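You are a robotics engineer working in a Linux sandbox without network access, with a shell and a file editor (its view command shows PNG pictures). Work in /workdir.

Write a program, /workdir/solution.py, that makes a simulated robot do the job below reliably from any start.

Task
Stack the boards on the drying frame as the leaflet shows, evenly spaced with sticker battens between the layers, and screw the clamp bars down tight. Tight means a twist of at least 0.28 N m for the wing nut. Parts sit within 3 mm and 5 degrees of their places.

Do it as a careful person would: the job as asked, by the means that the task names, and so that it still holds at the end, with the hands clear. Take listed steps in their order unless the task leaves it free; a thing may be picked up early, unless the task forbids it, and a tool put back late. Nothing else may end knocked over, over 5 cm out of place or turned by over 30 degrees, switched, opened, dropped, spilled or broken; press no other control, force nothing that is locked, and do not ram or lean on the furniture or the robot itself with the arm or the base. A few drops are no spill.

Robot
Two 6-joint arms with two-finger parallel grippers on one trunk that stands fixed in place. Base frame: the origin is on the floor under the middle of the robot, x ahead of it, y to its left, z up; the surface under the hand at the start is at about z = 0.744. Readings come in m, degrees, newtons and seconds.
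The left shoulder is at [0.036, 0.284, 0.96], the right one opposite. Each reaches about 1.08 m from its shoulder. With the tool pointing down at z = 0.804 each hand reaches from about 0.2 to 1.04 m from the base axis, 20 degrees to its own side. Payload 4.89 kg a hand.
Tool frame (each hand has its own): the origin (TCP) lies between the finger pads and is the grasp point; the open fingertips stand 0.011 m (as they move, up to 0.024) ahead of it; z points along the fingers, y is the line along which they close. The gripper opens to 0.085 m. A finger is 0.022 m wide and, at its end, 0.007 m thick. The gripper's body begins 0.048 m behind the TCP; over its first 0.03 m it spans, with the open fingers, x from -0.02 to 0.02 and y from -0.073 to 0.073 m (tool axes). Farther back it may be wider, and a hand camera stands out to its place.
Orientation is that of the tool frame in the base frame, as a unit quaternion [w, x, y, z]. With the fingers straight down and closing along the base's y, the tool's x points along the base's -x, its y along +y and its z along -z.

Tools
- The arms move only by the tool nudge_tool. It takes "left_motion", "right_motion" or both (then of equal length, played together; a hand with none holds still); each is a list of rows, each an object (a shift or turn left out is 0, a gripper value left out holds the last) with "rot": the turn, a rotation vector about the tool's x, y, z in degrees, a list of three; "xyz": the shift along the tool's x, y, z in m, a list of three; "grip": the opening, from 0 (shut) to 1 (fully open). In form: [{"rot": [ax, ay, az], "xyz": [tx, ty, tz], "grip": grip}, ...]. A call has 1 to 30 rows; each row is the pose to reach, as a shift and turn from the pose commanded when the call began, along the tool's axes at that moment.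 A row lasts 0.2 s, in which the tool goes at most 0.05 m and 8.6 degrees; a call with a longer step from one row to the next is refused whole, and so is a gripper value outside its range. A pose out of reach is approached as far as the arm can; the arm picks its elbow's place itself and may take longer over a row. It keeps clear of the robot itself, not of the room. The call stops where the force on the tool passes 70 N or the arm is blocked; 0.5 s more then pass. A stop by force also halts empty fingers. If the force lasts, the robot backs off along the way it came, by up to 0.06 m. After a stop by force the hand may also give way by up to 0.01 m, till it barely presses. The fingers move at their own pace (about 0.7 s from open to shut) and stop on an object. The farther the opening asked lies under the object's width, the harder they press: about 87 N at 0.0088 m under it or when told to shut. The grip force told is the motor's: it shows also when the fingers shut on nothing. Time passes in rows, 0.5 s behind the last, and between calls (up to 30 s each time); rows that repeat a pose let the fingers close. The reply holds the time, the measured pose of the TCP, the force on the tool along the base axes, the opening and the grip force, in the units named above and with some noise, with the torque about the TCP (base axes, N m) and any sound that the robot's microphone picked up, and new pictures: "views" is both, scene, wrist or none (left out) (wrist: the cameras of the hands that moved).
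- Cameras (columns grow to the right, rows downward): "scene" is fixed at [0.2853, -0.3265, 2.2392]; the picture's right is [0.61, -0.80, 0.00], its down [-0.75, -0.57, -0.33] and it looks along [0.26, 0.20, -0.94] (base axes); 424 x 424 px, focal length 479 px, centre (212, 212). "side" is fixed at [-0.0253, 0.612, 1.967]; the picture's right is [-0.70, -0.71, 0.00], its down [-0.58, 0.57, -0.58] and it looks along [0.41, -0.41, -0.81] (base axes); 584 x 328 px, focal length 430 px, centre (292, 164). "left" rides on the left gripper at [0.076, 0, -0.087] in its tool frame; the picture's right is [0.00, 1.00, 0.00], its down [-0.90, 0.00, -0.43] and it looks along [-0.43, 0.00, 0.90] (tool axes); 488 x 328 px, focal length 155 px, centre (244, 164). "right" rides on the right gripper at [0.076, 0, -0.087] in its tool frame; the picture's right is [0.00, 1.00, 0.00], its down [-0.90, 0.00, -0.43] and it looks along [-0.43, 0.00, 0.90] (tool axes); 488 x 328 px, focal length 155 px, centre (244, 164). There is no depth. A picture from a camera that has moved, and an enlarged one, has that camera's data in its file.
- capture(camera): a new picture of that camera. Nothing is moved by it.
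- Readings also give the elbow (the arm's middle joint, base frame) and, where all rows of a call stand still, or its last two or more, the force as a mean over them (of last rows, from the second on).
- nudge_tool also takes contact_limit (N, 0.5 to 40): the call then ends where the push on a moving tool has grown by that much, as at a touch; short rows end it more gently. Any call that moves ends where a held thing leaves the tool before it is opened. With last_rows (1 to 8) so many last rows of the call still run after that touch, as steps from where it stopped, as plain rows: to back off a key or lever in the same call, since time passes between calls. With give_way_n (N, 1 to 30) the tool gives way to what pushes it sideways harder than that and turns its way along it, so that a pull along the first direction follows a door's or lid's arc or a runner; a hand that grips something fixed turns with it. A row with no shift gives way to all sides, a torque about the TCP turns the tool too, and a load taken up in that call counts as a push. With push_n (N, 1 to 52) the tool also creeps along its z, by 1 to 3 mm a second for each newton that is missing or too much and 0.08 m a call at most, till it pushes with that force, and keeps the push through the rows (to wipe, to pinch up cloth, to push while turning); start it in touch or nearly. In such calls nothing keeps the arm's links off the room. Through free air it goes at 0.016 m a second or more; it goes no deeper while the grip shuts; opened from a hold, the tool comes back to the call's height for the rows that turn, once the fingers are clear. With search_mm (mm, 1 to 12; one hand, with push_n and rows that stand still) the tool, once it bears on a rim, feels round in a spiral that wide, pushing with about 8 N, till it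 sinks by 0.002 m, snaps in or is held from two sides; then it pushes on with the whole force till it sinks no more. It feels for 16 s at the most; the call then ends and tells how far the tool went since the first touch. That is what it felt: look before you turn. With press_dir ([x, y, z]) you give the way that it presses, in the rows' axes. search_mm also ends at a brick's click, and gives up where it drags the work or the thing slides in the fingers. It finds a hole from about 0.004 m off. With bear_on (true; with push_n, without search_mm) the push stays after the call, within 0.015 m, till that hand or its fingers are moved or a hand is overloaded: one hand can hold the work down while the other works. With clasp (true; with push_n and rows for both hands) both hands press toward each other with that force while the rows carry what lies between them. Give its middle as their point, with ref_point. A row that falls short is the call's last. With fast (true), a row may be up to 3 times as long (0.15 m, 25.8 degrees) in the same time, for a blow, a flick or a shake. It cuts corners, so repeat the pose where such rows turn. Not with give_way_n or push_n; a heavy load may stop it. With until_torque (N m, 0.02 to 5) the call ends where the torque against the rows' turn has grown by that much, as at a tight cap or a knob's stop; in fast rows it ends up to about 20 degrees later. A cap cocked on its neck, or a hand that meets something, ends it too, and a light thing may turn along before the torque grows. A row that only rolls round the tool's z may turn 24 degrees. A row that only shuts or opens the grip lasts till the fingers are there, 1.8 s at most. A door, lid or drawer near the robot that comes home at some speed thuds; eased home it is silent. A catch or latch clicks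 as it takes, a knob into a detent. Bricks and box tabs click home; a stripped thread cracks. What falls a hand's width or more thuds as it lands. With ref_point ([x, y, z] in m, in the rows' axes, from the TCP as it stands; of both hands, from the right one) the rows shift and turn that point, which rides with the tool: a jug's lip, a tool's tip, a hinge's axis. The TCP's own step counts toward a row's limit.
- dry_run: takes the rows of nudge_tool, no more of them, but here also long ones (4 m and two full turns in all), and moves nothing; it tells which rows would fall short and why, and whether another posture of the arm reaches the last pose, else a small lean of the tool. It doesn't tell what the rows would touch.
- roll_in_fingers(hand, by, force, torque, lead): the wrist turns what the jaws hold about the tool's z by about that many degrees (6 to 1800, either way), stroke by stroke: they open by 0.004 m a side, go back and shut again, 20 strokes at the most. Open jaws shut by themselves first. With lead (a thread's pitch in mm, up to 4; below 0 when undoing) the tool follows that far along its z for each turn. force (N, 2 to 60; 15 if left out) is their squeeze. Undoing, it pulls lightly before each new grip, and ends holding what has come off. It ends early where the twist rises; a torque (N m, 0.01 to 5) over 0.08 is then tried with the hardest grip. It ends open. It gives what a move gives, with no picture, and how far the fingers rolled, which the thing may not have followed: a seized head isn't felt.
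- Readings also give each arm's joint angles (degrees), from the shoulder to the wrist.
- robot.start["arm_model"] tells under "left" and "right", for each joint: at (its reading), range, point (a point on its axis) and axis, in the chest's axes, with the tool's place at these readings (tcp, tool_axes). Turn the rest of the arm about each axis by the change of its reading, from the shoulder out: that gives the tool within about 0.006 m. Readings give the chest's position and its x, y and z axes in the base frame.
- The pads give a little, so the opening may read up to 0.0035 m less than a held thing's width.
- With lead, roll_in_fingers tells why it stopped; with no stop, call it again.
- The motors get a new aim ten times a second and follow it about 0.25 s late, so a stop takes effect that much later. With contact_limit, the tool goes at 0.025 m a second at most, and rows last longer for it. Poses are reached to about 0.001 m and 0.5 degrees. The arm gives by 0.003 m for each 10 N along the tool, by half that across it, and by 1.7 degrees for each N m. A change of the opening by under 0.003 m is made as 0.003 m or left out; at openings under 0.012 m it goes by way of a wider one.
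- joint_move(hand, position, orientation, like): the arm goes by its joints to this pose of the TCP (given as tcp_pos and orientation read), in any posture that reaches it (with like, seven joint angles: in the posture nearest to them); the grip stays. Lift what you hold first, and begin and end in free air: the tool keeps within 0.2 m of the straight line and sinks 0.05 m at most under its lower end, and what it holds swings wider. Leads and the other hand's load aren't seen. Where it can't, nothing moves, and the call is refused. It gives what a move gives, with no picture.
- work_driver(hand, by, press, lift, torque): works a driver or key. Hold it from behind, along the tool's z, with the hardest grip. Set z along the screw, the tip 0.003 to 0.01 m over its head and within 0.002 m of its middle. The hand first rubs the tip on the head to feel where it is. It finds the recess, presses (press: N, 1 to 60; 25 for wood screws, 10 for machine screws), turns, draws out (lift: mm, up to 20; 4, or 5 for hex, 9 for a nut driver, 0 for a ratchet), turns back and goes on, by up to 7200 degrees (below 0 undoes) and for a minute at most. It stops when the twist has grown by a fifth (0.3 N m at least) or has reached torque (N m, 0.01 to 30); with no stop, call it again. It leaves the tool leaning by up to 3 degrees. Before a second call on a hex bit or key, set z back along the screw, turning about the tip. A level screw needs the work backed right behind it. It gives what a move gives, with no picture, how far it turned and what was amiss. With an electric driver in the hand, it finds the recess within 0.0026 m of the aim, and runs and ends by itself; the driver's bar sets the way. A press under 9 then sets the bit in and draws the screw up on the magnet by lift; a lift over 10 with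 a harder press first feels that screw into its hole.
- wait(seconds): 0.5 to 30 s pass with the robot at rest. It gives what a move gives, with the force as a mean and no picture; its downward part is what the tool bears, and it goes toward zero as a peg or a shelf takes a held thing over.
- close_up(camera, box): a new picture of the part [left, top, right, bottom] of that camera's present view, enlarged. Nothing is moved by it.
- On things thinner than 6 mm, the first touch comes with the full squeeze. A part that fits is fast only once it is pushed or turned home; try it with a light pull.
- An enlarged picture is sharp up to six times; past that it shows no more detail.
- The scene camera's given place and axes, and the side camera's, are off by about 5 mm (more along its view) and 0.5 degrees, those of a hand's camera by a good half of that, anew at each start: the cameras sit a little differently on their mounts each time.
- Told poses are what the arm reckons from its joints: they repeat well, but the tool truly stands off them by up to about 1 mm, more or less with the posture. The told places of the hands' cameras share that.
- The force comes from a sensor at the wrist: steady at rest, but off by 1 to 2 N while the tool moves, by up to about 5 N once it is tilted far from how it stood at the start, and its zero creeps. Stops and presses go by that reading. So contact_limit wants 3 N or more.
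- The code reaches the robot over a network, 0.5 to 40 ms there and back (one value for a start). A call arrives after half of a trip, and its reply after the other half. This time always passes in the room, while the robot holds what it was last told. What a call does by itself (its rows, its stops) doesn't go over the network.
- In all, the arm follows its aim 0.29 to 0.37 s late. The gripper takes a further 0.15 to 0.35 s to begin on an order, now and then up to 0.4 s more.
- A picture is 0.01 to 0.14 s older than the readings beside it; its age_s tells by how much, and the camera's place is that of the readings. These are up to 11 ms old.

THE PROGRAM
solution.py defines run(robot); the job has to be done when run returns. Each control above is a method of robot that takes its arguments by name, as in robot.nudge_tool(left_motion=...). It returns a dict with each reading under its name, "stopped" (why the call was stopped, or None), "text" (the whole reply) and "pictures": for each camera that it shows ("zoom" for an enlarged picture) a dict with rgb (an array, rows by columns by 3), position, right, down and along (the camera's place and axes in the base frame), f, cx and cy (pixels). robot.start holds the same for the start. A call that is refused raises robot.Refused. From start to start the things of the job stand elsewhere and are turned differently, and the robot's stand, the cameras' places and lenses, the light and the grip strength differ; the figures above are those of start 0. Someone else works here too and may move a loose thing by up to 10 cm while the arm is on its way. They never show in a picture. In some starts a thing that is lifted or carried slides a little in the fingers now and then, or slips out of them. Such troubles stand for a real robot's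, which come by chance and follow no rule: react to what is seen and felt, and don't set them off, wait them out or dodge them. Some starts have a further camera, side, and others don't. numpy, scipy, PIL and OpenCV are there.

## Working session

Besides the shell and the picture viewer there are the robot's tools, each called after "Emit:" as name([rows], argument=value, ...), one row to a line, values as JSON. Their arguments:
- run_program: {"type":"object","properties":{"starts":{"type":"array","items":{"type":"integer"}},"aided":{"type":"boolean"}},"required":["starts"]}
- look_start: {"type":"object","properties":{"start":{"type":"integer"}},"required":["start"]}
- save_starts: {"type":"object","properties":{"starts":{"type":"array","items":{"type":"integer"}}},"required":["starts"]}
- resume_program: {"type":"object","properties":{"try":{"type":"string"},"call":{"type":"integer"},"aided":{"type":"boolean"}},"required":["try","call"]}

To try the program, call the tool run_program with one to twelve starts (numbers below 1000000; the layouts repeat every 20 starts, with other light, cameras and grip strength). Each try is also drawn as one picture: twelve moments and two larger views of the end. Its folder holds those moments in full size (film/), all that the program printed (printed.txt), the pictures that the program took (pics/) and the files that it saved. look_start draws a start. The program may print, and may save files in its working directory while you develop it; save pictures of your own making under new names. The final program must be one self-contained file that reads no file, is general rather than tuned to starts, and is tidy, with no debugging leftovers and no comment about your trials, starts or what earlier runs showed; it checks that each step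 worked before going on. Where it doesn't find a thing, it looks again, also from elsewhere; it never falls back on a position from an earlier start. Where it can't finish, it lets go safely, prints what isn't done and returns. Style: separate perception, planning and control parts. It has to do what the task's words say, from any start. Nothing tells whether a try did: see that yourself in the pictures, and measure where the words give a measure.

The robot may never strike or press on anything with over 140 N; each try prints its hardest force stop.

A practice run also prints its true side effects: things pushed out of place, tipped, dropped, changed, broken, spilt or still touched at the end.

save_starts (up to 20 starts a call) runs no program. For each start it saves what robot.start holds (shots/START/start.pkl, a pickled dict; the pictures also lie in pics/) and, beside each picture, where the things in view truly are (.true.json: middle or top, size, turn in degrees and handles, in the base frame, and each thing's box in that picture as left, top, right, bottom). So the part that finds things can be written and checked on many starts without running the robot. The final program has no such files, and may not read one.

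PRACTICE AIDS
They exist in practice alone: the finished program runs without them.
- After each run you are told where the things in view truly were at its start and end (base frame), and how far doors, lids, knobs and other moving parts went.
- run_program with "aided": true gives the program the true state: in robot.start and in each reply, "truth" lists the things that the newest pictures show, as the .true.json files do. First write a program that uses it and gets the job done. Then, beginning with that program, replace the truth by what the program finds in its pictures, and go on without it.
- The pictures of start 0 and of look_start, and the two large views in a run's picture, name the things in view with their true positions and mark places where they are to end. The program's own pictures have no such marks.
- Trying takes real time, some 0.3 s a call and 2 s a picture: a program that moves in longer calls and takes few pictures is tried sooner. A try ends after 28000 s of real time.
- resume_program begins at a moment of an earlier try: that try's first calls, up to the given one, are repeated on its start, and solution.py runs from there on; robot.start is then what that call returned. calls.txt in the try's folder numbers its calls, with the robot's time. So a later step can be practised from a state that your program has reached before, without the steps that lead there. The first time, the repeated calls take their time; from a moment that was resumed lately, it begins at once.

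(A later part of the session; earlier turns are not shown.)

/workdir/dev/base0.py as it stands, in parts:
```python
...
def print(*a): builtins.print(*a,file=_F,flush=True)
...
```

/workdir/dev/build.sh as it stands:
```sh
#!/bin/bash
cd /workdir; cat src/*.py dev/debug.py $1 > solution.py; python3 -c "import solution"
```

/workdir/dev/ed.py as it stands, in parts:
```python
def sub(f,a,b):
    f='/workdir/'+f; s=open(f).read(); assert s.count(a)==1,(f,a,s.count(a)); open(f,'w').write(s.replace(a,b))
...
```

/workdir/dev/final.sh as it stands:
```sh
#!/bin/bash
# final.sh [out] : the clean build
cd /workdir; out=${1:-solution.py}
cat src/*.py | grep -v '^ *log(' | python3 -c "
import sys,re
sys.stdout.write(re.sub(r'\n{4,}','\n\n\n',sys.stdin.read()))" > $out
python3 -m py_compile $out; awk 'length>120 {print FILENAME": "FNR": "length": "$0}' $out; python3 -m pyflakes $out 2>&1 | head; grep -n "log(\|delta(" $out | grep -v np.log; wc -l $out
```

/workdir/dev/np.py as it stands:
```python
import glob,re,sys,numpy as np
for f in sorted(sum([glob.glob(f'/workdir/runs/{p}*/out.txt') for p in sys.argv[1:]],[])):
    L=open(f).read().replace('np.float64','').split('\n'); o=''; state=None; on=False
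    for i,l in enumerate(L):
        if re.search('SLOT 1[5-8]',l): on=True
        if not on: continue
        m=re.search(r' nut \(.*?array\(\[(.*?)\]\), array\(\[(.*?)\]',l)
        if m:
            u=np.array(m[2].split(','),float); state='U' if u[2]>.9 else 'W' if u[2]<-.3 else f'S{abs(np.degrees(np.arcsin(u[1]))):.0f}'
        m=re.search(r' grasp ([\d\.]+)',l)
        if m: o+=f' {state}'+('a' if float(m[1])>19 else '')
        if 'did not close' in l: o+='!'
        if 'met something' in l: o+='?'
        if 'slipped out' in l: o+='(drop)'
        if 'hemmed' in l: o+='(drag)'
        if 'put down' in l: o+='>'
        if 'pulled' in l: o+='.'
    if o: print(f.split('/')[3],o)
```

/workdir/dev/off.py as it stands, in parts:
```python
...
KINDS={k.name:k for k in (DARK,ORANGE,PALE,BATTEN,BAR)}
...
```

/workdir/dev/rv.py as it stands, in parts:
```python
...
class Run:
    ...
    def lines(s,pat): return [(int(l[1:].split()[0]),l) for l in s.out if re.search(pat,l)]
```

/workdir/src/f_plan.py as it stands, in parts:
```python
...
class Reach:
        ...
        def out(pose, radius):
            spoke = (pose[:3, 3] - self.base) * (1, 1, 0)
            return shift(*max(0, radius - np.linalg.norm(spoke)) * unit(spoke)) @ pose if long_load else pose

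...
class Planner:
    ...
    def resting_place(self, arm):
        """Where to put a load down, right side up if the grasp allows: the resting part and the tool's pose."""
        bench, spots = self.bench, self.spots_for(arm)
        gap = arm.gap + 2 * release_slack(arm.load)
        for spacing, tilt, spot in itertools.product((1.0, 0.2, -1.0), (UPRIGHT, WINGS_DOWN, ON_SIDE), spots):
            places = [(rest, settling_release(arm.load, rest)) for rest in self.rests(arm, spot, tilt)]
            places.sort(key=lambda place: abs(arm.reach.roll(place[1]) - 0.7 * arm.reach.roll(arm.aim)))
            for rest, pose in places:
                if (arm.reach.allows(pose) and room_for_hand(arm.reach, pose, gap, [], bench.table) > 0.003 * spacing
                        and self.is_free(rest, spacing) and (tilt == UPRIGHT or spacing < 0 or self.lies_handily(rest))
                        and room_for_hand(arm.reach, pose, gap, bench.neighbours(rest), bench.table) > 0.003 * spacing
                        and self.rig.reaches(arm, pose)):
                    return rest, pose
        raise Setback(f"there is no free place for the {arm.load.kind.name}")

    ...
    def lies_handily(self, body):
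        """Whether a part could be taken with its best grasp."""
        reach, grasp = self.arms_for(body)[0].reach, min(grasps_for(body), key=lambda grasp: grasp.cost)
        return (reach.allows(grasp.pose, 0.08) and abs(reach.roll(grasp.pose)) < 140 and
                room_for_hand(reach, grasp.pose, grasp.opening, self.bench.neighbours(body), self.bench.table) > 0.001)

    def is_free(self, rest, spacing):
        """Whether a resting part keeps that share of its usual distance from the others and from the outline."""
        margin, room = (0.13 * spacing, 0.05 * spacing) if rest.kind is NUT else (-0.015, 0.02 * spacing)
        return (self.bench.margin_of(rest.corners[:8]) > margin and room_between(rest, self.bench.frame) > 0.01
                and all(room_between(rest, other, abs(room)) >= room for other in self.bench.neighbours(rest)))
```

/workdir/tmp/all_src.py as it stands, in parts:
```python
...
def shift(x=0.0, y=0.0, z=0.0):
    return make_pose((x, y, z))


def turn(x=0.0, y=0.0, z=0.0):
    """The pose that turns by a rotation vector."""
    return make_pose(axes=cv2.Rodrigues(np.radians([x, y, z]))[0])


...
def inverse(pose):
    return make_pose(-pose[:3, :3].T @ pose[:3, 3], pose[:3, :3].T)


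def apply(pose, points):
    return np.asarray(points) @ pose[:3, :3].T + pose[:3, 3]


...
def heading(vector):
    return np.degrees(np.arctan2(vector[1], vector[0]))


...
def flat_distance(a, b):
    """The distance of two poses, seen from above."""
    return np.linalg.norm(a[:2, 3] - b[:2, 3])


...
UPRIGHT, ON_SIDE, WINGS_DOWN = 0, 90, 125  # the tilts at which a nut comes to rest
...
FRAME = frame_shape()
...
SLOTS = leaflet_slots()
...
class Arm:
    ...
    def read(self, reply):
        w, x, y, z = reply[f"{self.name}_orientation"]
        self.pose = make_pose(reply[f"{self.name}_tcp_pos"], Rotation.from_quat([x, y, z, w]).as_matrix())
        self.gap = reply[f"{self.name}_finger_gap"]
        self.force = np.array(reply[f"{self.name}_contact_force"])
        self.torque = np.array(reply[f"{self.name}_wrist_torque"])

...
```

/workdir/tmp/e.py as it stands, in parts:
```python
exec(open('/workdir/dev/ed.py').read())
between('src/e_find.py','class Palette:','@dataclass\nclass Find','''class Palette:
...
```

```bash
cd /workdir && cat > dev/tp.py <<'E'
import sys,glob,re,numpy as np
def arrs(l): return [np.array(x.replace(',',' ').split(),float) for x in re.findall(r'\[([-\d\., e]+)\]',l)]
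def st(a): return 'U' if a[2]>0.9 else 'W' if a[2]<-0.3 else 'S20' if abs(a[1])>0.1 else 'S0'
for n in sorted(glob.glob(f'/workdir/runs/{sys.argv[1]}_*')):
    o=[]
    for l in open(n+'/out.txt'):
        c=l.split()[0][1:] if l.strip() else ''
        if 'leaflet' in l: print('   ',re.sub(' +',' ',l.strip())[:100])
        if 'BEFORE' in l: o.append('| '+st(arrs(l)[0]))
        if 'AFTER' in l: o.append('-> '+st(arrs(l)[0]))
        if 'TIPPED' in l: o.append(f'tip({arrs(l)[0][2]})')
        if '  grasp' in l and 'inf' not in l: o.append(f'g{l.split()[3]}/{np.degrees(np.arccos(-arrs(l)[1][2])):.0f}')
        if '  put down' in l: o.append(f'put{np.degrees(np.arccos(-arrs(l)[1][2])):.0f}')
        if 'SETBACK' in l: o.append(f'!{c}')
    print(n[-3:],' '.join(o))
E
python3 dev/tp.py 037
```

```text
    [41 82s] leaflet scene (0.92, '[ -96.6 -214.8 5.9]mm [-0.78 0.4 -7.3 ]deg')
    [44 111s] leaflet by hand (0.92, '[ -94.8 -213.1 10.7]mm [ 0.07 -0.08 -7.41]deg')
107 | U | S0 g8.05/20 put20 | S20 tip(-0.1) -> W g8.13/35 !109 | U | U | U | U
    [41 81s] leaflet scene (1.0, '[ 49. -267.6 12.6]mm [0.1 0.07 2.03]deg')
    [44 111s] leaflet by hand (0.85, '[ 48.2 -268.2 7.2]mm [-0.61 0.25 2.1 ]deg')
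324 | S0 g8.63/20 put20 | S20 tip(-0.2) -> W g8.28/35 put2 | S20 tip(-0.3) -> W g8.27/35 put60 | U | S0 g11.3/0 put0 | S20 tip(-0.1) -> W g8.28/35 put2 | S20 tip(-0.2) -> W g8.28/35 put60 | U | U | U | S0 g8.3/20 put20 | S20 tip(-0.7) -> W g8.18/35 put2 | S20 tip(-0.3) -> W g8.18/35 put36 | W g8.18/35 put2
    [40 79s] leaflet scene (1.0, '[ -69.5 -273.4 11.3]mm [0.95 0.01 7.49]deg')
    [43 108s] leaflet by hand (1.0, '[ -69.3 -273.9 12.2]mm [-0. -0.53 7.98]deg')
326 | S0 g8.34/20 put20 !63 | U | S0 g8.35/20 put20 | S20 tip(-11.0) -> S20 g25.08/20 !120 | S0 g9.3/0 put52 | U | U | S20 -> S20 | U
    [41 81s] leaflet scene (1.0, '[ -42.4 -281. 12.1]mm [ 0.16 -0.26 -12.42]deg')
    [44 110s] leaflet by hand (1.0, '[ -41.7 -281.4 10.8]mm [ 0.14 0.33 -12.64]deg')
338 | S0 g8.35/20 put20 | S0 g8.33/20 put20 | S20 tip(0.0) -> W g8.16/35 put60 | U | U | S0 g12.81/35 put35 | S20 tip(-0.4) -> W g8.27/35 put3 | S20 tip(0.4) -> W g8.27/35 put59 | U | U | U | U
```

```bash
cd /workdir; dev/L 037_start107 96 112 190; echo; dev/L 037_start326 50 66 190; echo; dev/L 037_start326 76 122 190
```

```text
[100 246s] rolls [(0.98, 0.97)]
[100 246s] nut (0.98, array([ 0.4232, -0.0406, 0.7384]), array([-0.8192, 0. , -0.5736]), '[ 0.1 -0.1 -0.1]mm [-0.07 0. -0.05]deg')
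[100 246s] AFTER [-0.8192 0. -0.5736]
[101 246s] grasp 8.13 right [-0.0203 -0. 0.0085] [-0.0002 0.5736 -0.8192] 0.0562 room 0.004 roll -73
[103 249s] still there 0.93 0.91 [ 0.9 -0.1 -0.5]mm [0. 0. 0.]deg
[107 255s] load 0.96 1.0 [ 0.5 -0.3 -0.1]mm [ 0.12 -1.77 0.19]deg gap 0.042
[108 257s] ~ stopped in row 4 (right hand): the held thing left the tool; the commanded pose is now the measured one
[109 258s] SETBACK the wing nut slipped out of the fingers [ 0.4235 -0.0507 0.796 ]
[109 258s] DROPPED [ 0.4231 -0.0319 0.7839]

[51 134s] rolls [(1.0, 0.96), (1.0, 0.69), (0.99, 0.77), (0.7, 0.6), (0.96, 0.63)]
[51 134s] nut (1.0, array([0.5617, 0.1175, 0.7575]), array([-1., 0., 0.]), '[ 0. -0. -0.]mm [ 0.34 -0. -0. ]deg')
[51 134s] BEFORE [-1. 0. 0.]
[52 134s] grasp 8.34 left [-0.0175 0. 0.0191] [-0.1911 -0.2836 -0.9397] 0.0562 room 0.0031 roll 116
[54 139s] still there 0.95 0.94 [ 1. 0.7 -1.4]mm [0. 0. 0.]deg
[58 146s] load 0.95 0.96 [ 0.3 -0.2 -0.8]mm [-0.21 -0.12 -0.84]deg gap 0.0419
[60 148s] load 0.97 0.94 [0.2 0.2 0.4]mm [ 0.11 -0.16 0.07]deg gap 0.0419
[61 148s] put down [ 0.4423 -0.3489 0.7575] [ 0.3402 -0.0394 -0.9395] -54
[62 151s] ~ heard: thud | stopped in row 7 (left hand): the held thing left the tool; the commanded pose is now the measured one
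[63 152s] SETBACK the wing nut slipped out of the fingers [0.5691 0.0821 0.9664]
[63 152s] DROPPED [0.5611 0.0655 0.9464]

[77 187s] rolls [(0.98, 0.94), (0.91, 0.69), (0.89, 0.71), (0.86, 0.66), (0.66, 0.65)]
[77 187s] nut (0.98, array([ 0.2732, -0.0571, 0.7575]), array([-1., -0., 0.]), '[ 0. -0.2 0.1]mm [-0.04 0. 0. ]deg')
[77 187s] BEFORE [-1. -0. 0.]
[78 187s] grasp 8.35 right [-0.0175 -0. 0.0191] [-0.295 0.173 -0.9397] 0.0562 room 0.0054 roll -122
[80 191s] still there 0.96 0.97 [ 1.4 -0. -1.2]mm [0. 0. 0.]deg
[84 199s] load 0.98 0.99 [ 0.6 -0.5 -0.9]mm [ 0.02 -0.13 0.33]deg gap 0.0419
[86 200s] load 1.0 1.0 [-0.4 0.1 -0.1]mm [-0.29 0.29 -0.33]deg gap 0.0419
[87 200s] put down [ 0.4413 -0.3434 0.7575] [ 0.3071 0.1461 -0.9404] -45
[89 208s] load 0.98 1.0 [0.7 0.3 0.1]mm [-0.07 -1.74 -0.35]deg gap 0.0419
[91 210s] ~ stopped in row 3 (right hand): touch
[92 212s] ~ stopped in row 3 (right hand): touch
[92 212s] down [ -5.3 -0.7 -11.1]mm [ 0.02 0.07 -0.15]deg [ 0.3 -0.6 0.8]
[101 228s] rolls [(0.62, 0.54), (0.56, 0.48), (0.64, 0.55), (0.63, 0.43), (0.71, 0.72)]
[101 228s] nut (0.71, array([ 0.4357, -0.3527, 0.7575]), array([-0.9397, -0.342 , 0. ]), '[ 0. 7.3 -1.7]mm [ 7.02 1.24 -19.97]deg')
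[101 228s] BEFORE [-0.9397 -0.342 0. ]
[104 231s] still there 0.55 0.46 [ 0.1 0. -1.3]mm [0. 0. 0.]deg
[106 234s] ~ stopped in row 5 (right hand): touch
[106 234s] TIPPED [ -4.5 -0.4 -11. ]mm [-0.23 -0.04 -0.2 ]deg [ 0.1 -0.4 0.1]
[114 249s] rolls [(0.58, 0.47), (0.58, 0.46), (0.62, 0.54), (0.67, 0.5), (0.72, 0.75)]
[114 249s] nut (0.72, array([ 0.4388, -0.3559, 0.7575]), array([-0.9397, -0.342 , 0. ]), '[-0.9 2.3 -1.8]mm [-7.94 -2.89 -0. ]deg')
[114 249s] AFTER [-0.9397 -0.342 0. ]
[116 249s] grasp 25.08 right [-0.0164 -0.0119 0.0108] [ 0.1547 -0.305 -0.9397] 0.027 room -0.001 roll 63
[118 254s] still there 0.58 0.63 [-1.1 -0.2 -0.2]mm [0. 0. 0.]deg
[119 256s] ~ stopped in row 11 (right hand): touch
[120 257s] ~ stopped in row 3 (right hand): touch
[120 257s] SETBACK the fingers met something beside the wing nut [ 0.4361 -0.3512 0.7883]
```

```bash
cd /workdir && cat > tmp/e1.py <<'E'
exec(open('/workdir/dev/ed.py').read())
s=open('/workdir/src/f_plan.py').read()
if '(1.0, 0.2, -1.0)' in s:
    sub('src/f_plan.py','(1.0, 0.2, -1.0)','(1.0, 0.3, 0.15, -1.0)')
    sub('src/f_plan.py','''and self.is_free(rest, spacing) and (tilt == UPRIGHT or spacing < 0 or self.lies_handily(rest))
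''','''and self.is_free(rest, spacing)
                        and (tilt == UPRIGHT or spacing < 0.2 or self.lies_handily(rest))
''')
E
python3 tmp/e1.py; grep -n "spacing" src/f_plan.py | head; cat dev/drift.py | head -30; dev/S 035 | cut -c1-260
```

```text
351:        for spacing, tilt, spot in itertools.product((1.0, 0.3, 0.15, -1.0), (UPRIGHT, WINGS_DOWN, ON_SIDE), spots):
355:                if (arm.reach.allows(pose) and room_for_hand(arm.reach, pose, gap, [], bench.table) > 0.003 * spacing
356:                        and self.is_free(rest, spacing)
357:                        and (tilt == UPRIGHT or spacing < 0.2 or self.lies_handily(rest))
358:                        and room_for_hand(arm.reach, pose, gap, bench.neighbours(rest), bench.table) > 0.003 * spacing
396:    def is_free(self, rest, spacing):
398:        margin, room = (0.13 * spacing, 0.05 * spacing) if rest.kind is NUT else (-0.015, 0.02 * spacing)
exec(open('/workdir/dev/rv.py').read())
def one(name):
    r=Run(name); F=r.frame; out=[name]
    n10=r.lines('SLOT 13')[0][0]; t0=r.lines('TIGHTEN')[0][0]; n15=r.lines('SLOT 15')[0][0]
    for c,l in r.lines(r'\]   frame '):
        if c!=n10 and c<n15: continue
        filled=tuple(SLOTS[:13 if c==n10 else 15]); v=r.view(c)
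        whole=refit(v,Body(stack_shape(filled),F.pose),freedom_of(0.003,0,1))
        parts=[b.carried_by(whole.body.pose) for b in filled]
        F=fit_edges([v],Body(FRAME,whole.body.pose),freedom_of(0.0007,0,0.2),parts,search=False).body
        o=[]
        for k in (5,6,7,8,9,10,11,12,13,14):
            if k>=len(filled): continue
            t=SLOTS[k].carried_by(F.pose); others=[F]+[s.carried_by(F.pose) for s in filled if s is not SLOTS[k]]
            f=fit_edges([v],t,(0.001,0.001,0,0,0,0.3),others); d=inverse(t.pose)@f.body.pose
            o.append(f'{d[0,3]*1e3:4.1f},{d[1,3]*1e3:4.1f}'+('?' if f.support<0.6 else ' ')+('|' if k in(7,9,12) else ''))
        out.append(f'{c:5d} {heading(F.pose[:,0]):6.1f} '+' '.join(o))
    return '\n'.join(out)
if __name__=='__main__':
    import multiprocessing as mp
    with mp.get_context('fork').Pool(2) as P:
        for l in P.imap(one,[d.split('/')[-1] for a in sys.argv[1:] for d in sorted(glob.glob(f'/workdir/runs/{a}*'))]): print(l)
== 035_start321
[563 1052s] SETBACK stopped in row 7 (left hand): the force on the tool passed its limit at 80 N (the readings are from after the 
[1116 2270s] END real 3426 cpu 120
The stack is built and all wing nuts are tight.
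== 035_start322
[552 952s] SETBACK the fingers did not close on the wing nut [ 0.5862 -0.2939 0.7707]
[571 982s] SETBACK the wing nut slipped out of the fingers [ 0.5771 -0.288 0.7936]
[571 982s] DROPPED [ 0.5714 -0.3024 0.7745]
[1057 2142s] END real 3219 cpu 103
The stack is built and all wing nuts are tight.
== 035_start324
[71 158s] SETBACK the dark board is no longer where it was [0.8578 0.3427 0.8024]
[643 1156s] SETBACK the fingers did not close on the wing nut [ 0.5039 -0.273 0.7641]
[679 1221s] SETBACK the fingers did not close on the wing nut [ 0.5038 -0.2735 0.7661]
[1160 2333s] END real 3465 cpu 129
The stack is built and all wing nuts are tight.
== 035_start326
[153 322s] SETBACK the sticker batten slipped out of the fingers [ 0.4185 -0.3529 0.815 ]
[153 322s] DROPPED [ 0.417 -0.3781 0.7896]
[614 1133s] SETBACK the wing nut slipped out of the fingers [ 0.5592 -0.3469 0.7849]
[614 1133s] DROPPED [ 0.5509 -0.349 0.7622]
[653 1198s] SETBACK the fingers did not close on the wing nut [ 0.4844 -0.3441 0.7797]
[667 1219s] SETBACK the fingers did not close on the wing nut [ 0.4835 -0.3418 0.7797]
[690 1260s] ~ the right wrist leant on something, up to 6 N
[691 1264s] ~ the right wrist leant on something, up to 8 N
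[820 1536s] SETBACK the fingers did not close on the wing nut [ 0.4832 -0.3397 0.7797]
[834 1563s] SETBACK the fingers did not close on the wing nut [ 0.483 -0.3374 0.7797]
[1216 2485s] END real 3678 cpu 143
The stack is built and all wing nuts are tight.
== 035_start329
[190 379s] SETBACK the fingers met something beside the orange board [0.7445 0.3029 0.7791]
[1142 2261s] END real 3370 cpu 111
The stack is built and all wing nuts are tight.
== 035_start331
[1154 2201s] END real 3615 cpu 97
The stack is built and all wing nuts are tight.
== 035_start332
[135 263s] SETBACK the sticker batten slipped out of the fingers [ 0.6533 -0.3418 0.8131]
[135 263s] DROPPED [ 0.6564 -0.3164 0.7867]
[1063 2151s] END real 3209 cpu 102
The stack is built and all wing nuts are tight.
== 035_start338
[77 172s] ~ heard: thud | stopped in row 9 (left hand): the held thing left the tool; the commanded pose is now the measured one
[78 173s] SETBACK the dark board slipped out of the fingers [0.678 0.2513 0.9566]
[78 173s] DROPPED [0.6931 0.2046 0.9282]
[210 398s] SETBACK the orange board slipped out of the fingers [0.4511 0.2858 0.7994]
[210 398s] DROPPED [0.4628 0.2375 0.7715]
[414 731s] SETBACK the pale board slipped out of the fingers [ 0.6433 -0.5108 0.9323]
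[414 731s] DROPPED [ 0.6317 -0.4617 0.9034]
[514 891s] SETBACK the wing nut slipped out of the fingers [ 0.4671 -0.1536 0.7979]
[514 891s] DROPPED [ 0.4838 -0.1391 0.7793]
[552 957s] SETBACK the fingers did not close on the wing nut [ 0.637 -0.3711 0.7624]
[565 982s] SETBACK the fingers did not close on the wing nut [ 0.6385 -0.3736 0.7627]
[841 1518s] SETBACK the wing nut slipped out of the fingers [ 0.6401 -0.3773 0.7985]
[841 1518s] DROPPED [ 0.6527 -0.3673 0.7795]
[860 1556s] SETBACK the fingers did not close on the wing nut [ 0.6766 -0.3558 0.7624]
Not done. Not in place: wing nut. Wing nuts not tight: 4.
```

```bash
cd /workdir && cat > dev/td.py <<'E'
# drift of stacked parts from the truth in aided runs
exec(open('/workdir/dev/rv.py').read())
for n in sorted(glob.glob(f'/workdir/runs/{sys.argv[1]}_*')):
    n=n.split('/')[-1]; r=Run(n); marks=[(c,l.split()[3]) for c,l in r.lines('SLOT')]+[(c,'T') for c,l in r.lines('TIGHTEN')]
    first={}; last={}; ev=[]; F=None; F0=None
    for i,(nm,k,rep) in enumerate(r.R):
        if isinstance(rep,str) or nm!='close_up': continue
        T=rep.get('truth'); T=T['things'] if isinstance(T,dict) else T
        f=[t for t in T or [] if t['name']=='drying frame']
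        if not f: continue
        F=shift(*f[0]['centre'][:2],f[0]['foot_top_z'][0])@turn(z=f[0]['yaw']%180)
        if F0 is None or flat_distance(F,F0)>0.0015 or abs(heading(F[:,0])-heading(F0[:,0]))>0.5:
            if F0 is not None: ev.append(f'{i+1}:FRAME{np.round((inverse(F0)@F)[:2,3]*1e3)}{heading(F[:,0])-heading(F0[:,0]):.0f}')
            F0=F
        for t in T:
            if t['name'] not in KINDS: continue
            p=apply(inverse(F),t['centre']); j=min(range(15),key=lambda j:np.linalg.norm(SLOTS[j].middle-p)); d=(p-SLOTS[j].middle)*1e3
            if np.linalg.norm(d[:2])>6 or abs(d[2])>1.6: continue
            if j in last and np.abs(d[:2]-last[j]).max()>1.3: ev.append(f'{i+1}({[m for c,m in marks if c<=i][-1]}):s{j}{np.round(d[:2],1)}'); last[j]=d[:2]
            last.setdefault(j,d[:2])
    print(n[-3:],' '.join(ev)[:700])
E
python3 dev/td.py 035
```

```text
321 560:FRAME[0. 1.]-1 560(16):s8[-0.5 -1.4] 560(16):s3[-0.5 -1.4] 560(16):s9[0.5 0.4] 560(16):s13[ 0.5 -1.5] 608:FRAME[0. 0.]1 608(16):s8[-1.5  0.7] 608(16):s3[-0.5  0.6] 608(16):s9[-0.6 -1.4] 608(16):s13[0.4 0.5] 693:FRAME[-1.  0.]-1 693(17):s8[-0.5 -1.4] 693(17):s3[ 0.5 -1.5] 693(17):s9[0.5 0.4] 693(17):s13[ 0.5 -1.5] 733:FRAME[ 1. -0.]1 733(18):s8[-1.5  0.7] 733(18):s3[-0.5  0.6] 733(18):s9[-0.6 -1.4] 733(18):s13[0.6 1.4] 1020:FRAME[0. 1.]-1 1020(T):s14[-0.4  2.5] 1052(T):s14[-0.5  0.5] 1084:FRAME[0. 1.]-1 1084(T):s8[-0.4 -1.3] 1084(T):s3[-0.4 -1.3] 1084(T):s13[ 0.7 -0.4] 1115(T):s5[-1.   0.1]
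322 
324 547:FRAME[0. 0.]-1 547(16):s1[-1.4  1. ] 547(16):s4[-1.1  1.1] 547(16):s9[-0.1  1.3] 547(16):s6[-0.5  1.3] 547(16):s8[ 0.1 -1.3] 547(16):s13[ 0.1 -1.3] 547(16):s14[-1.1  1.1] 573:FRAME[0. 0.]1 573(16):s4[-1.1 -0.8] 573(16):s9[-0.1 -0.6] 573(16):s8[0.1 0.6] 573(16):s13[0.1 0.6] 573(16):s14[-1.1 -0.8] 610:FRAME[0. 0.]-1 610(17):s4[-1.1  1.1] 610(17):s9[-0.1  1.3] 610(17):s8[ 0.1 -1.3] 610(17):s11[-0.5  1.3] 610(17):s14[-1.1  1.1] 725(17):s3[-0.8 -1.6] 725(17):s13[ 0.1 -1.3] 998(T):s3[-0.4  0.6] 1007(T):s8[0.5 0.9] 1027(T):s4[-0.5 -0.9] 1027(T):s9[ 0.4 -0.6] 1027(T):s11[1.7 0.9] 1027(T):s14[-0.5 -0.9] 1057:FRAME[-1.  1.]-1 1057(T):s1[-1.  -0.6] 1057(T):s6[-0.  -0.3] 1057(T):s3[-0.4 -1.3] 1057(T
326 883:FRAME[0. 0.]-1 883(18):s3[-1.3 -1.7] 883(18):s9[ 0.5 -0.4] 883(18):s4[-0.5 -0.5] 883(18):s8[ 0.7 -1.5] 883(18):s13[ 0.7 -1.5] 883(18):s14[-0.6  0.5] 1013(T):s9[0.3 1.6] 1013(T):s7[ 1.4 -0.1] 1013(T):s11[-0.6  2.2] 1151(T):s9[ 0.5 -0.4] 1178(T):s8[0.5 0.5] 1214(T):s3[-0.5  0.4]
329 1018:FRAME[-0.  1.]-1 1018(T):s3[ 0.9 -0.7] 1018(T):s8[-0.1 -0.8] 1018(T):s13[-0.1 -1.8] 1018(T):s14[-0.9  1.7]
331 507(15):s2[ 1.4 -0.1] 984(T):s2[-0.6 -0.3] 1012(T):s9[-0.5 -1.5] 1012(T):s4[ 0.5 -1.4] 1012(T):s11[0.6 0.3] 1012(T):s13[ 1.7 -1.4] 1088(T):s8[-0.5  0.4] 1088(T):s3[0.5 0.5] 1088(T):s12[-0.7  0.7]
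332 1003(T):s9[ 0.6 -1.7]
338 
```

```bash
cd /workdir && dev/final.sh tmp/final.py && dev/build.sh && cp -r src tmp/src_038 && tail -3 solution.py | cut -c1-80
```

```text
python3.13: No module named pyflakes
2363 tmp/final.py
        t=b.target(slot); o=[b.frame]+[b.target(x) for x in b.filled if x is not
        d=inverse(t.pose)@refit(view,t,(0.003,0.002,0,0,0,1),o).body.pose; out.a
    return out
```

Emit:
run_program(starts=[306,318,338,341,347,349,351,353], aided=true)

```text
start 306: the program ran to its end; ended at 2412 s after 1192 calls; force stops 0; side effects: none; picture: runs/038_start306/film.png
truly, at the start (base frame, m): drying frame middle [0.491, -0.078, 0.828], turned -94.0 degrees; dark board middle [0.28, 0.268, 0.757], turned -96.0 degrees; dark board middle [0.565, 0.319, 0.757], turned 89.0 degrees; dark board middle [0.28, -0.435, 0.757], turned 89.0 degrees; sticker batten middle [0.416, -0.378, 0.755], turned -95.0 degrees; sticker batten middle [0.469, -0.438, 0.755], turned -94.0 degrees; orange board middle [0.357, 0.309, 0.757], turned -89.0 degrees; orange board middle [0.503, 0.28, 0.757], turned -91.0 degrees; orange board middle [0.726, 0.28, 0.757], turned -97.0 degrees; sticker batten middle [0.526, -0.404, 0.755], turned -91.0 degrees; sticker batten middle [0.574, -0.396, 0.755], turned -91.0 degrees; pale board middle [0.443, 0.31, 0.757], turned -92.0 degrees; pale board middle [0.642, 0.281, 0.757], turned -95.0 degrees; pale board middle [0.354, -0.408, 0.757], turned -92.0 degrees; clamp bar middle [0.635, -0.408, 0.759], turned -95.0 degrees; clamp bar middle [0.698, -0.398, 0.759], turned -91.0 degrees
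truly, at the end (base frame, m): drying frame middle [0.49, -0.08, 0.828], turned -96.0 degrees; dark board middle [0.49, -0.08, 0.803], turned -96.0 degrees; dark board middle [0.428, -0.074, 0.803], turned 84.0 degrees; dark board middle [0.553, -0.088, 0.803], turned -96.0 degrees; sticker batten middle [0.478, -0.189, 0.819], turned -6.0 degrees; sticker batten middle [0.502, 0.029, 0.851], turned -6.0 degrees; orange board middle [0.428, -0.073, 0.835], turned -96.0 degrees; orange board middle [0.489, -0.08, 0.835], turned -96.0 degrees; orange board middle [0.55, -0.086, 0.835], turned -96.0 degrees; sticker batten middle [0.503, 0.029, 0.819], turned -6.0 degrees; sticker batten middle [0.479, -0.189, 0.851], turned -6.0 degrees; pale board middle [0.551, -0.087, 0.867], turned -96.0 degrees; pale board middle [0.427, -0.074, 0.867], turned -96.0 degrees; pale board middle [0.49, -0.081, 0.867], turned -96.0 degrees; clamp bar middle [0.479, -0.19, 0.887], turned -6.0 degrees; clamp bar middle [0.501, 0.028, 0.887], turned -6.0 degrees
Setback: the wing nut was hemmed in
Setback: the wing nut slipped out of the fingers
The stack is built and all wing nuts are tight.

start 318: the program ran to its end; ended at 2307 s after 1192 calls; force stops 0; side effects: none; picture: runs/038_start318/film.png
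truly, at the start (base frame, m): drying frame middle [0.668, -0.065, 0.811], turned -68.0 degrees; dark board middle [0.387, 0.234, 0.74], turned -81.0 degrees; dark board middle [0.673, 0.298, 0.74], turned -74.0 degrees; dark board middle [0.54, -0.449, 0.74], turned -76.0 degrees; sticker batten middle [0.685, -0.383, 0.738], turned -77.0 degrees; sticker batten middle [0.736, -0.392, 0.738], turned -77.0 degrees; orange board middle [0.463, 0.237, 0.74], turned -76.0 degrees; orange board middle [0.592, 0.311, 0.74], turned -76.0 degrees; orange board middle [0.824, 0.373, 0.74], turned -85.0 degrees; sticker batten middle [0.798, -0.423, 0.738], turned -79.0 degrees; sticker batten middle [0.831, -0.347, 0.738], turned -77.0 degrees; pale board middle [0.535, 0.254, 0.74], turned -76.0 degrees; pale board middle [0.751, 0.305, 0.74], turned -77.0 degrees; pale board middle [0.631, -0.462, 0.74], turned -76.0 degrees; clamp bar middle [0.902, -0.355, 0.742], turned -72.0 degrees; clamp bar middle [0.97, -0.376, 0.742], turned -75.0 degrees
truly, at the end (base frame, m): drying frame middle [0.668, -0.064, 0.811], turned -68.0 degrees; dark board middle [0.668, -0.065, 0.786], turned -68.0 degrees; dark board middle [0.611, -0.087, 0.786], turned -69.0 degrees; dark board middle [0.724, -0.041, 0.786], turned -68.0 degrees; sticker batten middle [0.709, -0.166, 0.802], turned -158.0 degrees; sticker batten middle [0.708, -0.167, 0.834], turned -158.0 degrees; orange board middle [0.668, -0.065, 0.818], turned -69.0 degrees; orange board middle [0.612, -0.089, 0.818], turned -69.0 degrees; orange board middle [0.725, -0.042, 0.818], turned -68.0 degrees; sticker batten middle [0.628, 0.038, 0.834], turned 22.0 degrees; sticker batten middle [0.627, 0.038, 0.802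], turned -158.0 degrees; pale board middle [0.667, -0.064, 0.849], turned -68.0 degrees; pale board middle [0.61, -0.088, 0.849], turned -68.0 degrees; pale board middle [0.726, -0.041, 0.85], turned -69.0 degrees; clamp bar middle [0.708, -0.166, 0.87], turned 21.0 degrees; clamp bar middle [0.626, 0.037, 0.869], turned 21.0 degrees
The stack is built and all wing nuts are tight.

start 338: the program ran to its end; ended at 2238 s after 1116 calls; force stops 0; side effects: none; picture: runs/038_start338/film.png
truly, at the start (base frame, m): drying frame middle [0.668, -0.065, 0.811], turned -68.0 degrees; dark board middle [0.387, 0.234, 0.74], turned -81.0 degrees; dark board middle [0.673, 0.298, 0.74], turned -74.0 degrees; dark board middle [0.54, -0.449, 0.74], turned -76.0 degrees; sticker batten middle [0.685, -0.383, 0.738], turned -77.0 degrees; sticker batten middle [0.736, -0.392, 0.738], turned -77.0 degrees; orange board middle [0.463, 0.237, 0.74], turned -76.0 degrees; orange board middle [0.592, 0.311, 0.74], turned -76.0 degrees; orange board middle [0.824, 0.373, 0.74], turned -85.0 degrees; sticker batten middle [0.798, -0.423, 0.738], turned -79.0 degrees; sticker batten middle [0.831, -0.347, 0.738], turned -77.0 degrees; pale board middle [0.535, 0.254, 0.74], turned -76.0 degrees; pale board middle [0.751, 0.305, 0.74], turned -77.0 degrees; pale board middle [0.631, -0.462, 0.74], turned -76.0 degrees; clamp bar middle [0.902, -0.355, 0.742], turned -72.0 degrees; clamp bar middle [0.97, -0.376, 0.742], turned -75.0 degrees
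truly, at the end (base frame, m): drying frame middle [0.667, -0.065, 0.811], turned -69.0 degrees; dark board middle [0.667, -0.064, 0.786], turned -69.0 degrees; dark board middle [0.61, -0.087, 0.786], turned -69.0 degrees; dark board middle [0.725, -0.042, 0.786], turned -69.0 degrees; sticker batten middle [0.707, -0.167, 0.802], turned -159.0 degrees; sticker batten middle [0.707, -0.167, 0.834], turned -159.0 degrees; orange board middle [0.667, -0.065, 0.818], turned -69.0 degrees; orange board middle [0.611, -0.089, 0.818], turned -70.0 degrees; orange board middle [0.726, -0.043, 0.818], turned -69.0 degrees; sticker batten middle [0.629, 0.038, 0.833], turned 21.0 degrees; sticker batten middle [0.629, 0.038, 0.802], turned 21.0 degrees; pale board middle [0.668, -0.064, 0.849], turned -69.0 degrees; pale board middle [0.61, -0.087, 0.849], turned -70.0 degrees; pale board middle [0.726, -0.042, 0.849], turned -70.0 degrees; clamp bar middle [0.707, -0.167, 0.87], turned -159.0 degrees; clamp bar middle [0.628, 0.038, 0.869], turned 20.0 degrees
Setback: the dark board slipped out of the fingers
Setback: the pale board slipped out of the fingers
The stack is built and all wing nuts are tight.

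start 341: the program ran to its end; ended at 2266 s after 1130 calls; force stops 0; side effects: none; picture: runs/038_start341/film.png
truly, at the start (base frame, m): drying frame middle [0.482, 0.153, 0.821], turned -84.0 degrees; dark board middle [0.248, 0.472, 0.75], turned -88.0 degrees; dark board middle [0.538, 0.506, 0.75], turned -83.0 degrees; dark board middle [0.355, -0.262, 0.75], turned -82.0 degrees; sticker batten middle [0.481, -0.201, 0.748], turned -85.0 degrees; sticker batten middle [0.526, -0.169, 0.748], turned -81.0 degrees; orange board middle [0.329, 0.465, 0.75], turned -83.0 degrees; orange board middle [0.464, 0.489, 0.75], turned -83.0 degrees; orange board middle [0.7, 0.558, 0.75], turned -79.0 degrees; sticker batten middle [0.585, -0.181, 0.748], turned -88.0 degrees; sticker batten middle [0.643, -0.174, 0.748], turned -83.0 degrees; pale board middle [0.394, 0.507, 0.75], turned 95.0 degrees; pale board middle [0.616, 0.511, 0.75], turned -81.0 degrees; pale board middle [0.42, -0.216, 0.75], turned -85.0 degrees; clamp bar middle [0.691, -0.125, 0.752], turned 95.0 degrees; clamp bar middle [0.758, -0.135, 0.752], turned -77.0 degrees
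truly, at the end (base frame, m): drying frame middle [0.48, 0.155, 0.821], turned -87.0 degrees; dark board middle [0.481, 0.155, 0.796], turned -87.0 degrees; dark board middle [0.419, 0.152, 0.796], turned -88.0 degrees; dark board middle [0.544, 0.159, 0.796], turned -87.0 degrees; sticker batten middle [0.487, 0.045, 0.844], turned 3.0 degrees; sticker batten middle [0.486, 0.045, 0.812], turned 3.0 degrees; orange board middle [0.418, 0.152, 0.828], turned -87.0 degrees; orange board middle [0.481, 0.154, 0.828], turned -88.0 degrees; orange board middle [0.543, 0.157, 0.828], turned -87.0 degrees; sticker batten middle [0.476, 0.265, 0.812], turned 3.0 degrees; sticker batten middle [0.476, 0.264, 0.844], turned 3.0 degrees; pale board middle [0.48, 0.155, 0.86], turned 93.0 degrees; pale board middle [0.543, 0.157, 0.86], turned -88.0 degrees; pale board middle [0.419, 0.152, 0.86], turned -87.0 degrees; clamp bar middle [0.486, 0.046, 0.88], turned -178.0 degrees; clamp bar middle [0.475, 0.264, 0.88], turned 3.0 degrees
Setback: the orange board slipped out of the fingers
Setback: the sticker batten is no longer where it was
The stack is built and all wing nuts are tight.

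start 347: the program ran to its end; ended at 2086 s after 1011 calls; force stops 0; side effects: none; picture: runs/038_start347/film.png
truly, at the start (base frame, m): drying frame middle [0.662, -0.065, 0.811], turned -90.0 degrees; dark board middle [0.48, 0.334, 0.74], turned -107.0 degrees; dark board middle [0.771, 0.271, 0.74], turned -99.0 degrees; dark board middle [0.358, -0.363, 0.74], turned -98.0 degrees; sticker batten middle [0.504, -0.351, 0.738], turned -103.0 degrees; sticker batten middle [0.549, -0.403, 0.738], turned -103.0 degrees; orange board middle [0.551, 0.3, 0.74], turned -100.0 degrees; orange board middle [0.69, 0.297, 0.74], turned -100.0 degrees; orange board middle [0.936, 0.28, 0.74], turned -99.0 degrees; sticker batten middle [0.604, -0.398, 0.738], turned -96.0 degrees; sticker batten middle [0.671, -0.425, 0.738], turned -99.0 degrees; pale board middle [0.624, 0.287, 0.74], turned -100.0 degrees; pale board middle [0.846, 0.303, 0.74], turned -100.0 degrees; pale board middle [0.44, -0.372, 0.74], turned -101.0 degrees; clamp bar middle [0.732, -0.4, 0.742], turned -98.0 degrees; clamp bar middle [0.781, -0.427, 0.742], turned -100.0 degrees
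truly, at the end (base frame, m): drying frame middle [0.661, -0.065, 0.811], turned -91.0 degrees; dark board middle [0.662, -0.065, 0.786], turned -91.0 degrees; dark board middle [0.599, -0.064, 0.786], turned -91.0 degrees; dark board middle [0.724, -0.065, 0.786], turned -91.0 degrees; sticker batten middle [0.663, 0.045, 0.833], turned 0.0 degrees; sticker batten middle [0.659, -0.175, 0.802], turned 179.0 degrees; orange board middle [0.598, -0.065, 0.818], turned -91.0 degrees; orange board middle [0.66, -0.065, 0.818], turned -91.0 degrees; orange board middle [0.723, -0.065, 0.818], turned -91.0 degrees; sticker batten middle [0.663, 0.046, 0.802], turned -1.0 degrees; sticker batten middle [0.659, -0.175, 0.834], turned 180.0 degrees; pale board middle [0.66, -0.064, 0.849], turned -91.0 degrees; pale board middle [0.723, -0.066, 0.849], turned -91.0 degrees; pale board middle [0.599, -0.065, 0.849], turned -91.0 degrees; clamp bar middle [0.661, -0.174, 0.869], turned 179.0 degrees; clamp bar middle [0.662, 0.044, 0.87], turned -1.0 degrees
Setback: the dark board slipped out of the fingers
Setback: the fingers met something beside the sticker batten
The stack is built and all wing nuts are tight.

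start 349: the program ran to its end; ended at 2343 s after 1225 calls; force stops 0; side effects: none; picture: runs/038_start349/film.png
truly, at the start (base frame, m): drying frame middle [0.537, -0.001, 0.827], turned -92.0 degrees; dark board middle [0.318, 0.352, 0.756], turned -93.0 degrees; dark board middle [0.618, 0.343, 0.756], turned -92.0 degrees; dark board middle [0.255, -0.349, 0.756], turned -92.0 degrees; sticker batten middle [0.418, -0.376, 0.754], turned -91.0 degrees; sticker batten middle [0.487, -0.297, 0.754], turned -93.0 degrees; orange board middle [0.401, 0.331, 0.756], turned -93.0 degrees; orange board middle [0.54, 0.378, 0.756], turned -98.0 degrees; orange board middle [0.741, 0.253, 0.756], turned -94.0 degrees; sticker batten middle [0.525, -0.337, 0.754], turned -94.0 degrees; sticker batten middle [0.573, -0.39, 0.754], turned -94.0 degrees; pale board middle [0.465, 0.343, 0.756], turned -93.0 degrees; pale board middle [0.687, 0.329, 0.756], turned -94.0 degrees; pale board middle [0.361, -0.345, 0.756], turned -94.0 degrees; clamp bar middle [0.645, -0.341, 0.758], turned -98.0 degrees; clamp bar middle [0.704, -0.348, 0.758], turned -94.0 degrees
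truly, at the end (base frame, m): drying frame middle [0.536, -0.001, 0.827], turned -93.0 degrees; dark board middle [0.537, 0.0, 0.802], turned -93.0 degrees; dark board middle [0.475, 0.002, 0.802], turned -93.0 degrees; dark board middle [0.598, -0.003, 0.802], turned 87.0 degrees; sticker batten middle [0.541, 0.108, 0.85], turned -3.0 degrees; sticker batten middle [0.531, -0.111, 0.818], turned -3.0 degrees; orange board middle [0.537, -0.002, 0.834], turned -93.0 degrees; orange board middle [0.475, 0.001, 0.834], turned -93.0 degrees; orange board middle [0.599, -0.004, 0.834], turned -92.0 degrees; sticker batten middle [0.542, 0.109, 0.818], turned -3.0 degrees; sticker batten middle [0.533, -0.111, 0.85], turned -2.0 degrees; pale board middle [0.537, -0.002, 0.866], turned -92.0 degrees; pale board middle [0.475, 0.001, 0.865], turned -93.0 degrees; pale board middle [0.598, -0.005, 0.866], turned -92.0 degrees; clamp bar middle [0.532, -0.111, 0.886], turned -3.0 degrees; clamp bar middle [0.541, 0.108, 0.886], turned -2.0 degrees
Setback: the sticker batten slipped out of the fingers
The stack is built and all wing nuts are tight.

start 351: the program ran to its end; ended at 2273 s after 1146 calls; force stops 0; side effects: none; picture: runs/038_start351/film.png
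truly, at the start (base frame, m): drying frame middle [0.537, -0.024, 0.818], turned -95.0 degrees; dark board middle [0.359, 0.353, 0.747], turned -91.0 degrees; dark board middle [0.662, 0.381, 0.747], turned -94.0 degrees; dark board middle [0.311, -0.395, 0.747], turned -94.0 degrees; sticker batten middle [0.45, -0.342, 0.745], turned -94.0 degrees; sticker batten middle [0.492, -0.363, 0.745], turned -95.0 degrees; orange board middle [0.446, 0.332, 0.747], turned -94.0 degrees; orange board middle [0.594, 0.297, 0.747], turned -94.0 degrees; orange board middle [0.803, 0.294, 0.747], turned -92.0 degrees; sticker batten middle [0.562, -0.332, 0.745], turned -97.0 degrees; sticker batten middle [0.617, -0.34, 0.745], turned -94.0 degrees; pale board middle [0.505, 0.319, 0.747], turned -95.0 degrees; pale board middle [0.723, 0.306, 0.747], turned -96.0 degrees; pale board middle [0.382, -0.364, 0.747], turned -91.0 degrees; clamp bar middle [0.675, -0.346, 0.749], turned 92.0 degrees; clamp bar middle [0.775, -0.397, 0.749], turned -98.0 degrees
truly, at the end (base frame, m): drying frame middle [0.536, -0.024, 0.818], turned -95.0 degrees; dark board middle [0.535, -0.025, 0.793], turned -95.0 degrees; dark board middle [0.474, -0.019, 0.793], turned -95.0 degrees; dark board middle [0.597, -0.029, 0.793], turned -95.0 degrees; sticker batten middle [0.527, -0.134, 0.84], turned -5.0 degrees; sticker batten middle [0.546, 0.084, 0.84], turned -5.0 degrees; orange board middle [0.473, -0.02, 0.824], turned -95.0 degrees; orange board middle [0.536, -0.025, 0.824], turned -95.0 degrees; orange board middle [0.597, -0.031, 0.824], turned -95.0 degrees; sticker batten middle [0.526, -0.135, 0.809], turned -5.0 degrees; sticker batten middle [0.546, 0.085, 0.808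], turned -5.0 degrees; pale board middle [0.536, -0.025, 0.856], turned -95.0 degrees; pale board middle [0.597, -0.031, 0.856], turned -95.0 degrees; pale board middle [0.475, -0.019, 0.856], turned -95.0 degrees; clamp bar middle [0.527, -0.133, 0.876], turned 175.0 degrees; clamp bar middle [0.545, 0.085, 0.876], turned -5.0 degrees
Setback: the clamp bar is no longer where it was
The stack is built and all wing nuts are tight.

start 353: the program ran to its end; ended at 2107 s after 1036 calls; force stops 0; side effects: none; picture: runs/038_start353/film.png
truly, at the start (base frame, m): drying frame middle [0.546, -0.006, 0.818], turned -92.0 degrees; dark board middle [0.349, 0.335, 0.747], turned -87.0 degrees; dark board middle [0.656, 0.346, 0.747], turned -90.0 degrees; dark board middle [0.326, -0.372, 0.747], turned -98.0 degrees; sticker batten middle [0.484, -0.322, 0.745], turned -91.0 degrees; sticker batten middle [0.536, -0.356, 0.745], turned -92.0 degrees; orange board middle [0.436, 0.342, 0.747], turned -96.0 degrees; orange board middle [0.578, 0.324, 0.747], turned 87.0 degrees; orange board middle [0.827, 0.296, 0.747], turned -88.0 degrees; sticker batten middle [0.584, -0.338, 0.745], turned -92.0 degrees; sticker batten middle [0.638, -0.326, 0.745], turned -88.0 degrees; pale board middle [0.51, 0.362, 0.747], turned -90.0 degrees; pale board middle [0.735, 0.312, 0.747], turned -95.0 degrees; pale board middle [0.415, -0.327, 0.747], turned -96.0 degrees; clamp bar middle [0.706, -0.221, 0.749], turned -92.0 degrees; clamp bar middle [0.759, -0.336, 0.749], turned -91.0 degrees
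truly, at the end (base frame, m): drying frame middle [0.544, -0.006, 0.818], turned -93.0 degrees; dark board middle [0.544, -0.006, 0.793], turned -94.0 degrees; dark board middle [0.482, -0.003, 0.793], turned -94.0 degrees; dark board middle [0.606, -0.01, 0.793], turned -93.0 degrees; sticker batten middle [0.538, -0.116, 0.809], turned -4.0 degrees; sticker batten middle [0.55, 0.104, 0.841], turned -4.0 degrees; orange board middle [0.482, -0.002, 0.825], turned -93.0 degrees; orange board middle [0.543, -0.006, 0.825], turned 87.0 degrees; orange board middle [0.605, -0.01, 0.825], turned -93.0 degrees; sticker batten middle [0.538, -0.115, 0.841], turned -3.0 degrees; sticker batten middle [0.551, 0.104, 0.809], turned -3.0 degrees; pale board middle [0.606, -0.01, 0.856], turned -93.0 degrees; pale board middle [0.482, -0.002, 0.857], turned -93.0 degrees; pale board middle [0.543, -0.006, 0.857], turned -94.0 degrees; clamp bar middle [0.539, -0.115, 0.876], turned -3.0 degrees; clamp bar middle [0.55, 0.103, 0.877], turned -3.0 degrees
Setback: the sticker batten slipped out of the fingers
Setback: the pale board is no longer where it was
The stack is built and all wing nuts are tight.
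```

```bash
cd /workdir && dev/S 038 | grep -v "DROPPED\|stack is built" | cut -c1-150; python3 dev/np.py 038; grep -h "leaflet" runs/038*/out.txt | sed 's/  */ /g' | cut -c1-60; grep -c "high " runs/038*/out.txt; python3 dev/lc.py 038
```

```text
== 038_start306
[616 1100s] SETBACK the wing nut was hemmed in [ 0.4472 -0.3461 0.8175]
[752 1348s] SETBACK the wing nut slipped out of the fingers [ 0.415 -0.3423 0.8126]
[1192 2412s] END real 4735 cpu 149
== 038_start318
[1192 2307s] END real 4776 cpu 119
== 038_start338
[52 125s] SETBACK the dark board slipped out of the fingers [0.3797 0.2829 0.802 ]
[362 637s] SETBACK the pale board slipped out of the fingers [0.74 0.3533 0.7999]
[1116 2238s] END real 4342 cpu 120
== 038_start341
[265 478s] SETBACK the orange board slipped out of the fingers [0.6906 0.6065 0.8103]
[334 596s] SETBACK the sticker batten is no longer where it was [ 0.6401 -0.1492 0.8069]
[1130 2266s] END real 4397 cpu 125
== 038_start347
[53 122s] ~ heard: thud | stopped in row 5 (left hand): the held thing left the tool; the commanded pose is now the measured one
[54 123s] SETBACK the dark board slipped out of the fingers [0.4949 0.3835 0.9511]
[150 273s] SETBACK the fingers met something beside the sticker batten [ 0.5004 -0.3754 0.7677]
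[1011 2086s] END real 4146 cpu 110
== 038_start349
[269 504s] SETBACK the sticker batten slipped out of the fingers [ 0.5705 -0.415 0.8151]
[1225 2343s] END real 4855 cpu 115
== 038_start351
[445 789s] SETBACK the clamp bar is no longer where it was [ 0.7772 -0.3719 0.8078]
[1146 2273s] END real 4495 cpu 119
== 038_start353
[290 511s] SETBACK the sticker batten slipped out of the fingers [ 0.5357 -0.3303 0.8061]
[327 567s] SETBACK the pale board is no longer where it was [ 0.4201 -0.2779 0.8061]
[1036 2107s] END real 4116 cpu 115
038_start306  S0> U. S0> S0>(drag) W> U. W> W>(drop) U. U.
038_start318  S0> U. S0> U. U. S0> W> U.
038_start338  S0> U. S0> U. U. S0> W> U.
038_start341  S0> U. S0> U. S0> U. U> U.
038_start347  S0> U. U. U. U> U.
038_start349  S0> U. S0> U. S0> U. S0> U.
038_start351  S0> U. S0> U. S0> U. S0> U.
038_start353  U. S0> W> U. S0> U. U.
[40 77s] leaflet scene (0.95, '[ -69.3 -275.6 17.1]mm [-0.83
[41 82s] leaflet scene (0.94, '[ -43.1 -277.6 20.4]mm [ 0.25
[41 81s] leaflet scene (1.0, '[ -41.9 -281.1 12.1]mm [ 0.16 
[40 78s] leaflet scene (0.99, '[ -1.3 -293. 12. ]mm [-0.3 -0
[41 80s] leaflet scene (0.96, '[ -92.2 -210.4 16.1]mm [ 0.02
[41 80s] leaflet scene (1.0, '[ -46.2 -226.8 13.2]mm [-0.18 
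[41 81s] leaflet scene (0.99, '[ 8.1 -293.7 7.3]mm [ 0.15 -0
[41 79s] leaflet scene (0.96, '[ -69.9 -262.3 12.4]mm [ 0.38
runs/038_start306/out.txt:0
runs/038_start318/out.txt:0
runs/038_start338/out.txt:0
runs/038_start341/out.txt:0
runs/038_start347/out.txt:0
runs/038_start349/out.txt:0
runs/038_start351/out.txt:0
runs/038_start353/out.txt:0
038_start306 {'hand': (0.041, 436), 'load': (0.053, 438), 'wrist': (0.044, 652)}
038_start318 {'hand': (0.106, 426), 'load': (9, 0), 'wrist': (0.162, 426)}
038_start338 {'hand': (0.104, 454), 'load': (0.054, 252), 'wrist': (0.159, 456)}
038_start341 {'hand': (0.055, 488), 'load': (0.031, 262), 'wrist': (0.125, 488)}
038_start347 {'hand': (0.034, 458), 'load': (0.08, 268), 'wrist': (0.115, 458)}
038_start349 {'hand': (0.046, 446), 'load': (9, 0), 'wrist': (0.119, 446)}
038_start351 {'hand': (0.095, 444), 'load': (0.173, 177), 'wrist': (0.158, 444)}
038_start353 {'hand': (0.016, 444), 'load': (0.026, 231), 'wrist': (0.11, 444)}
```

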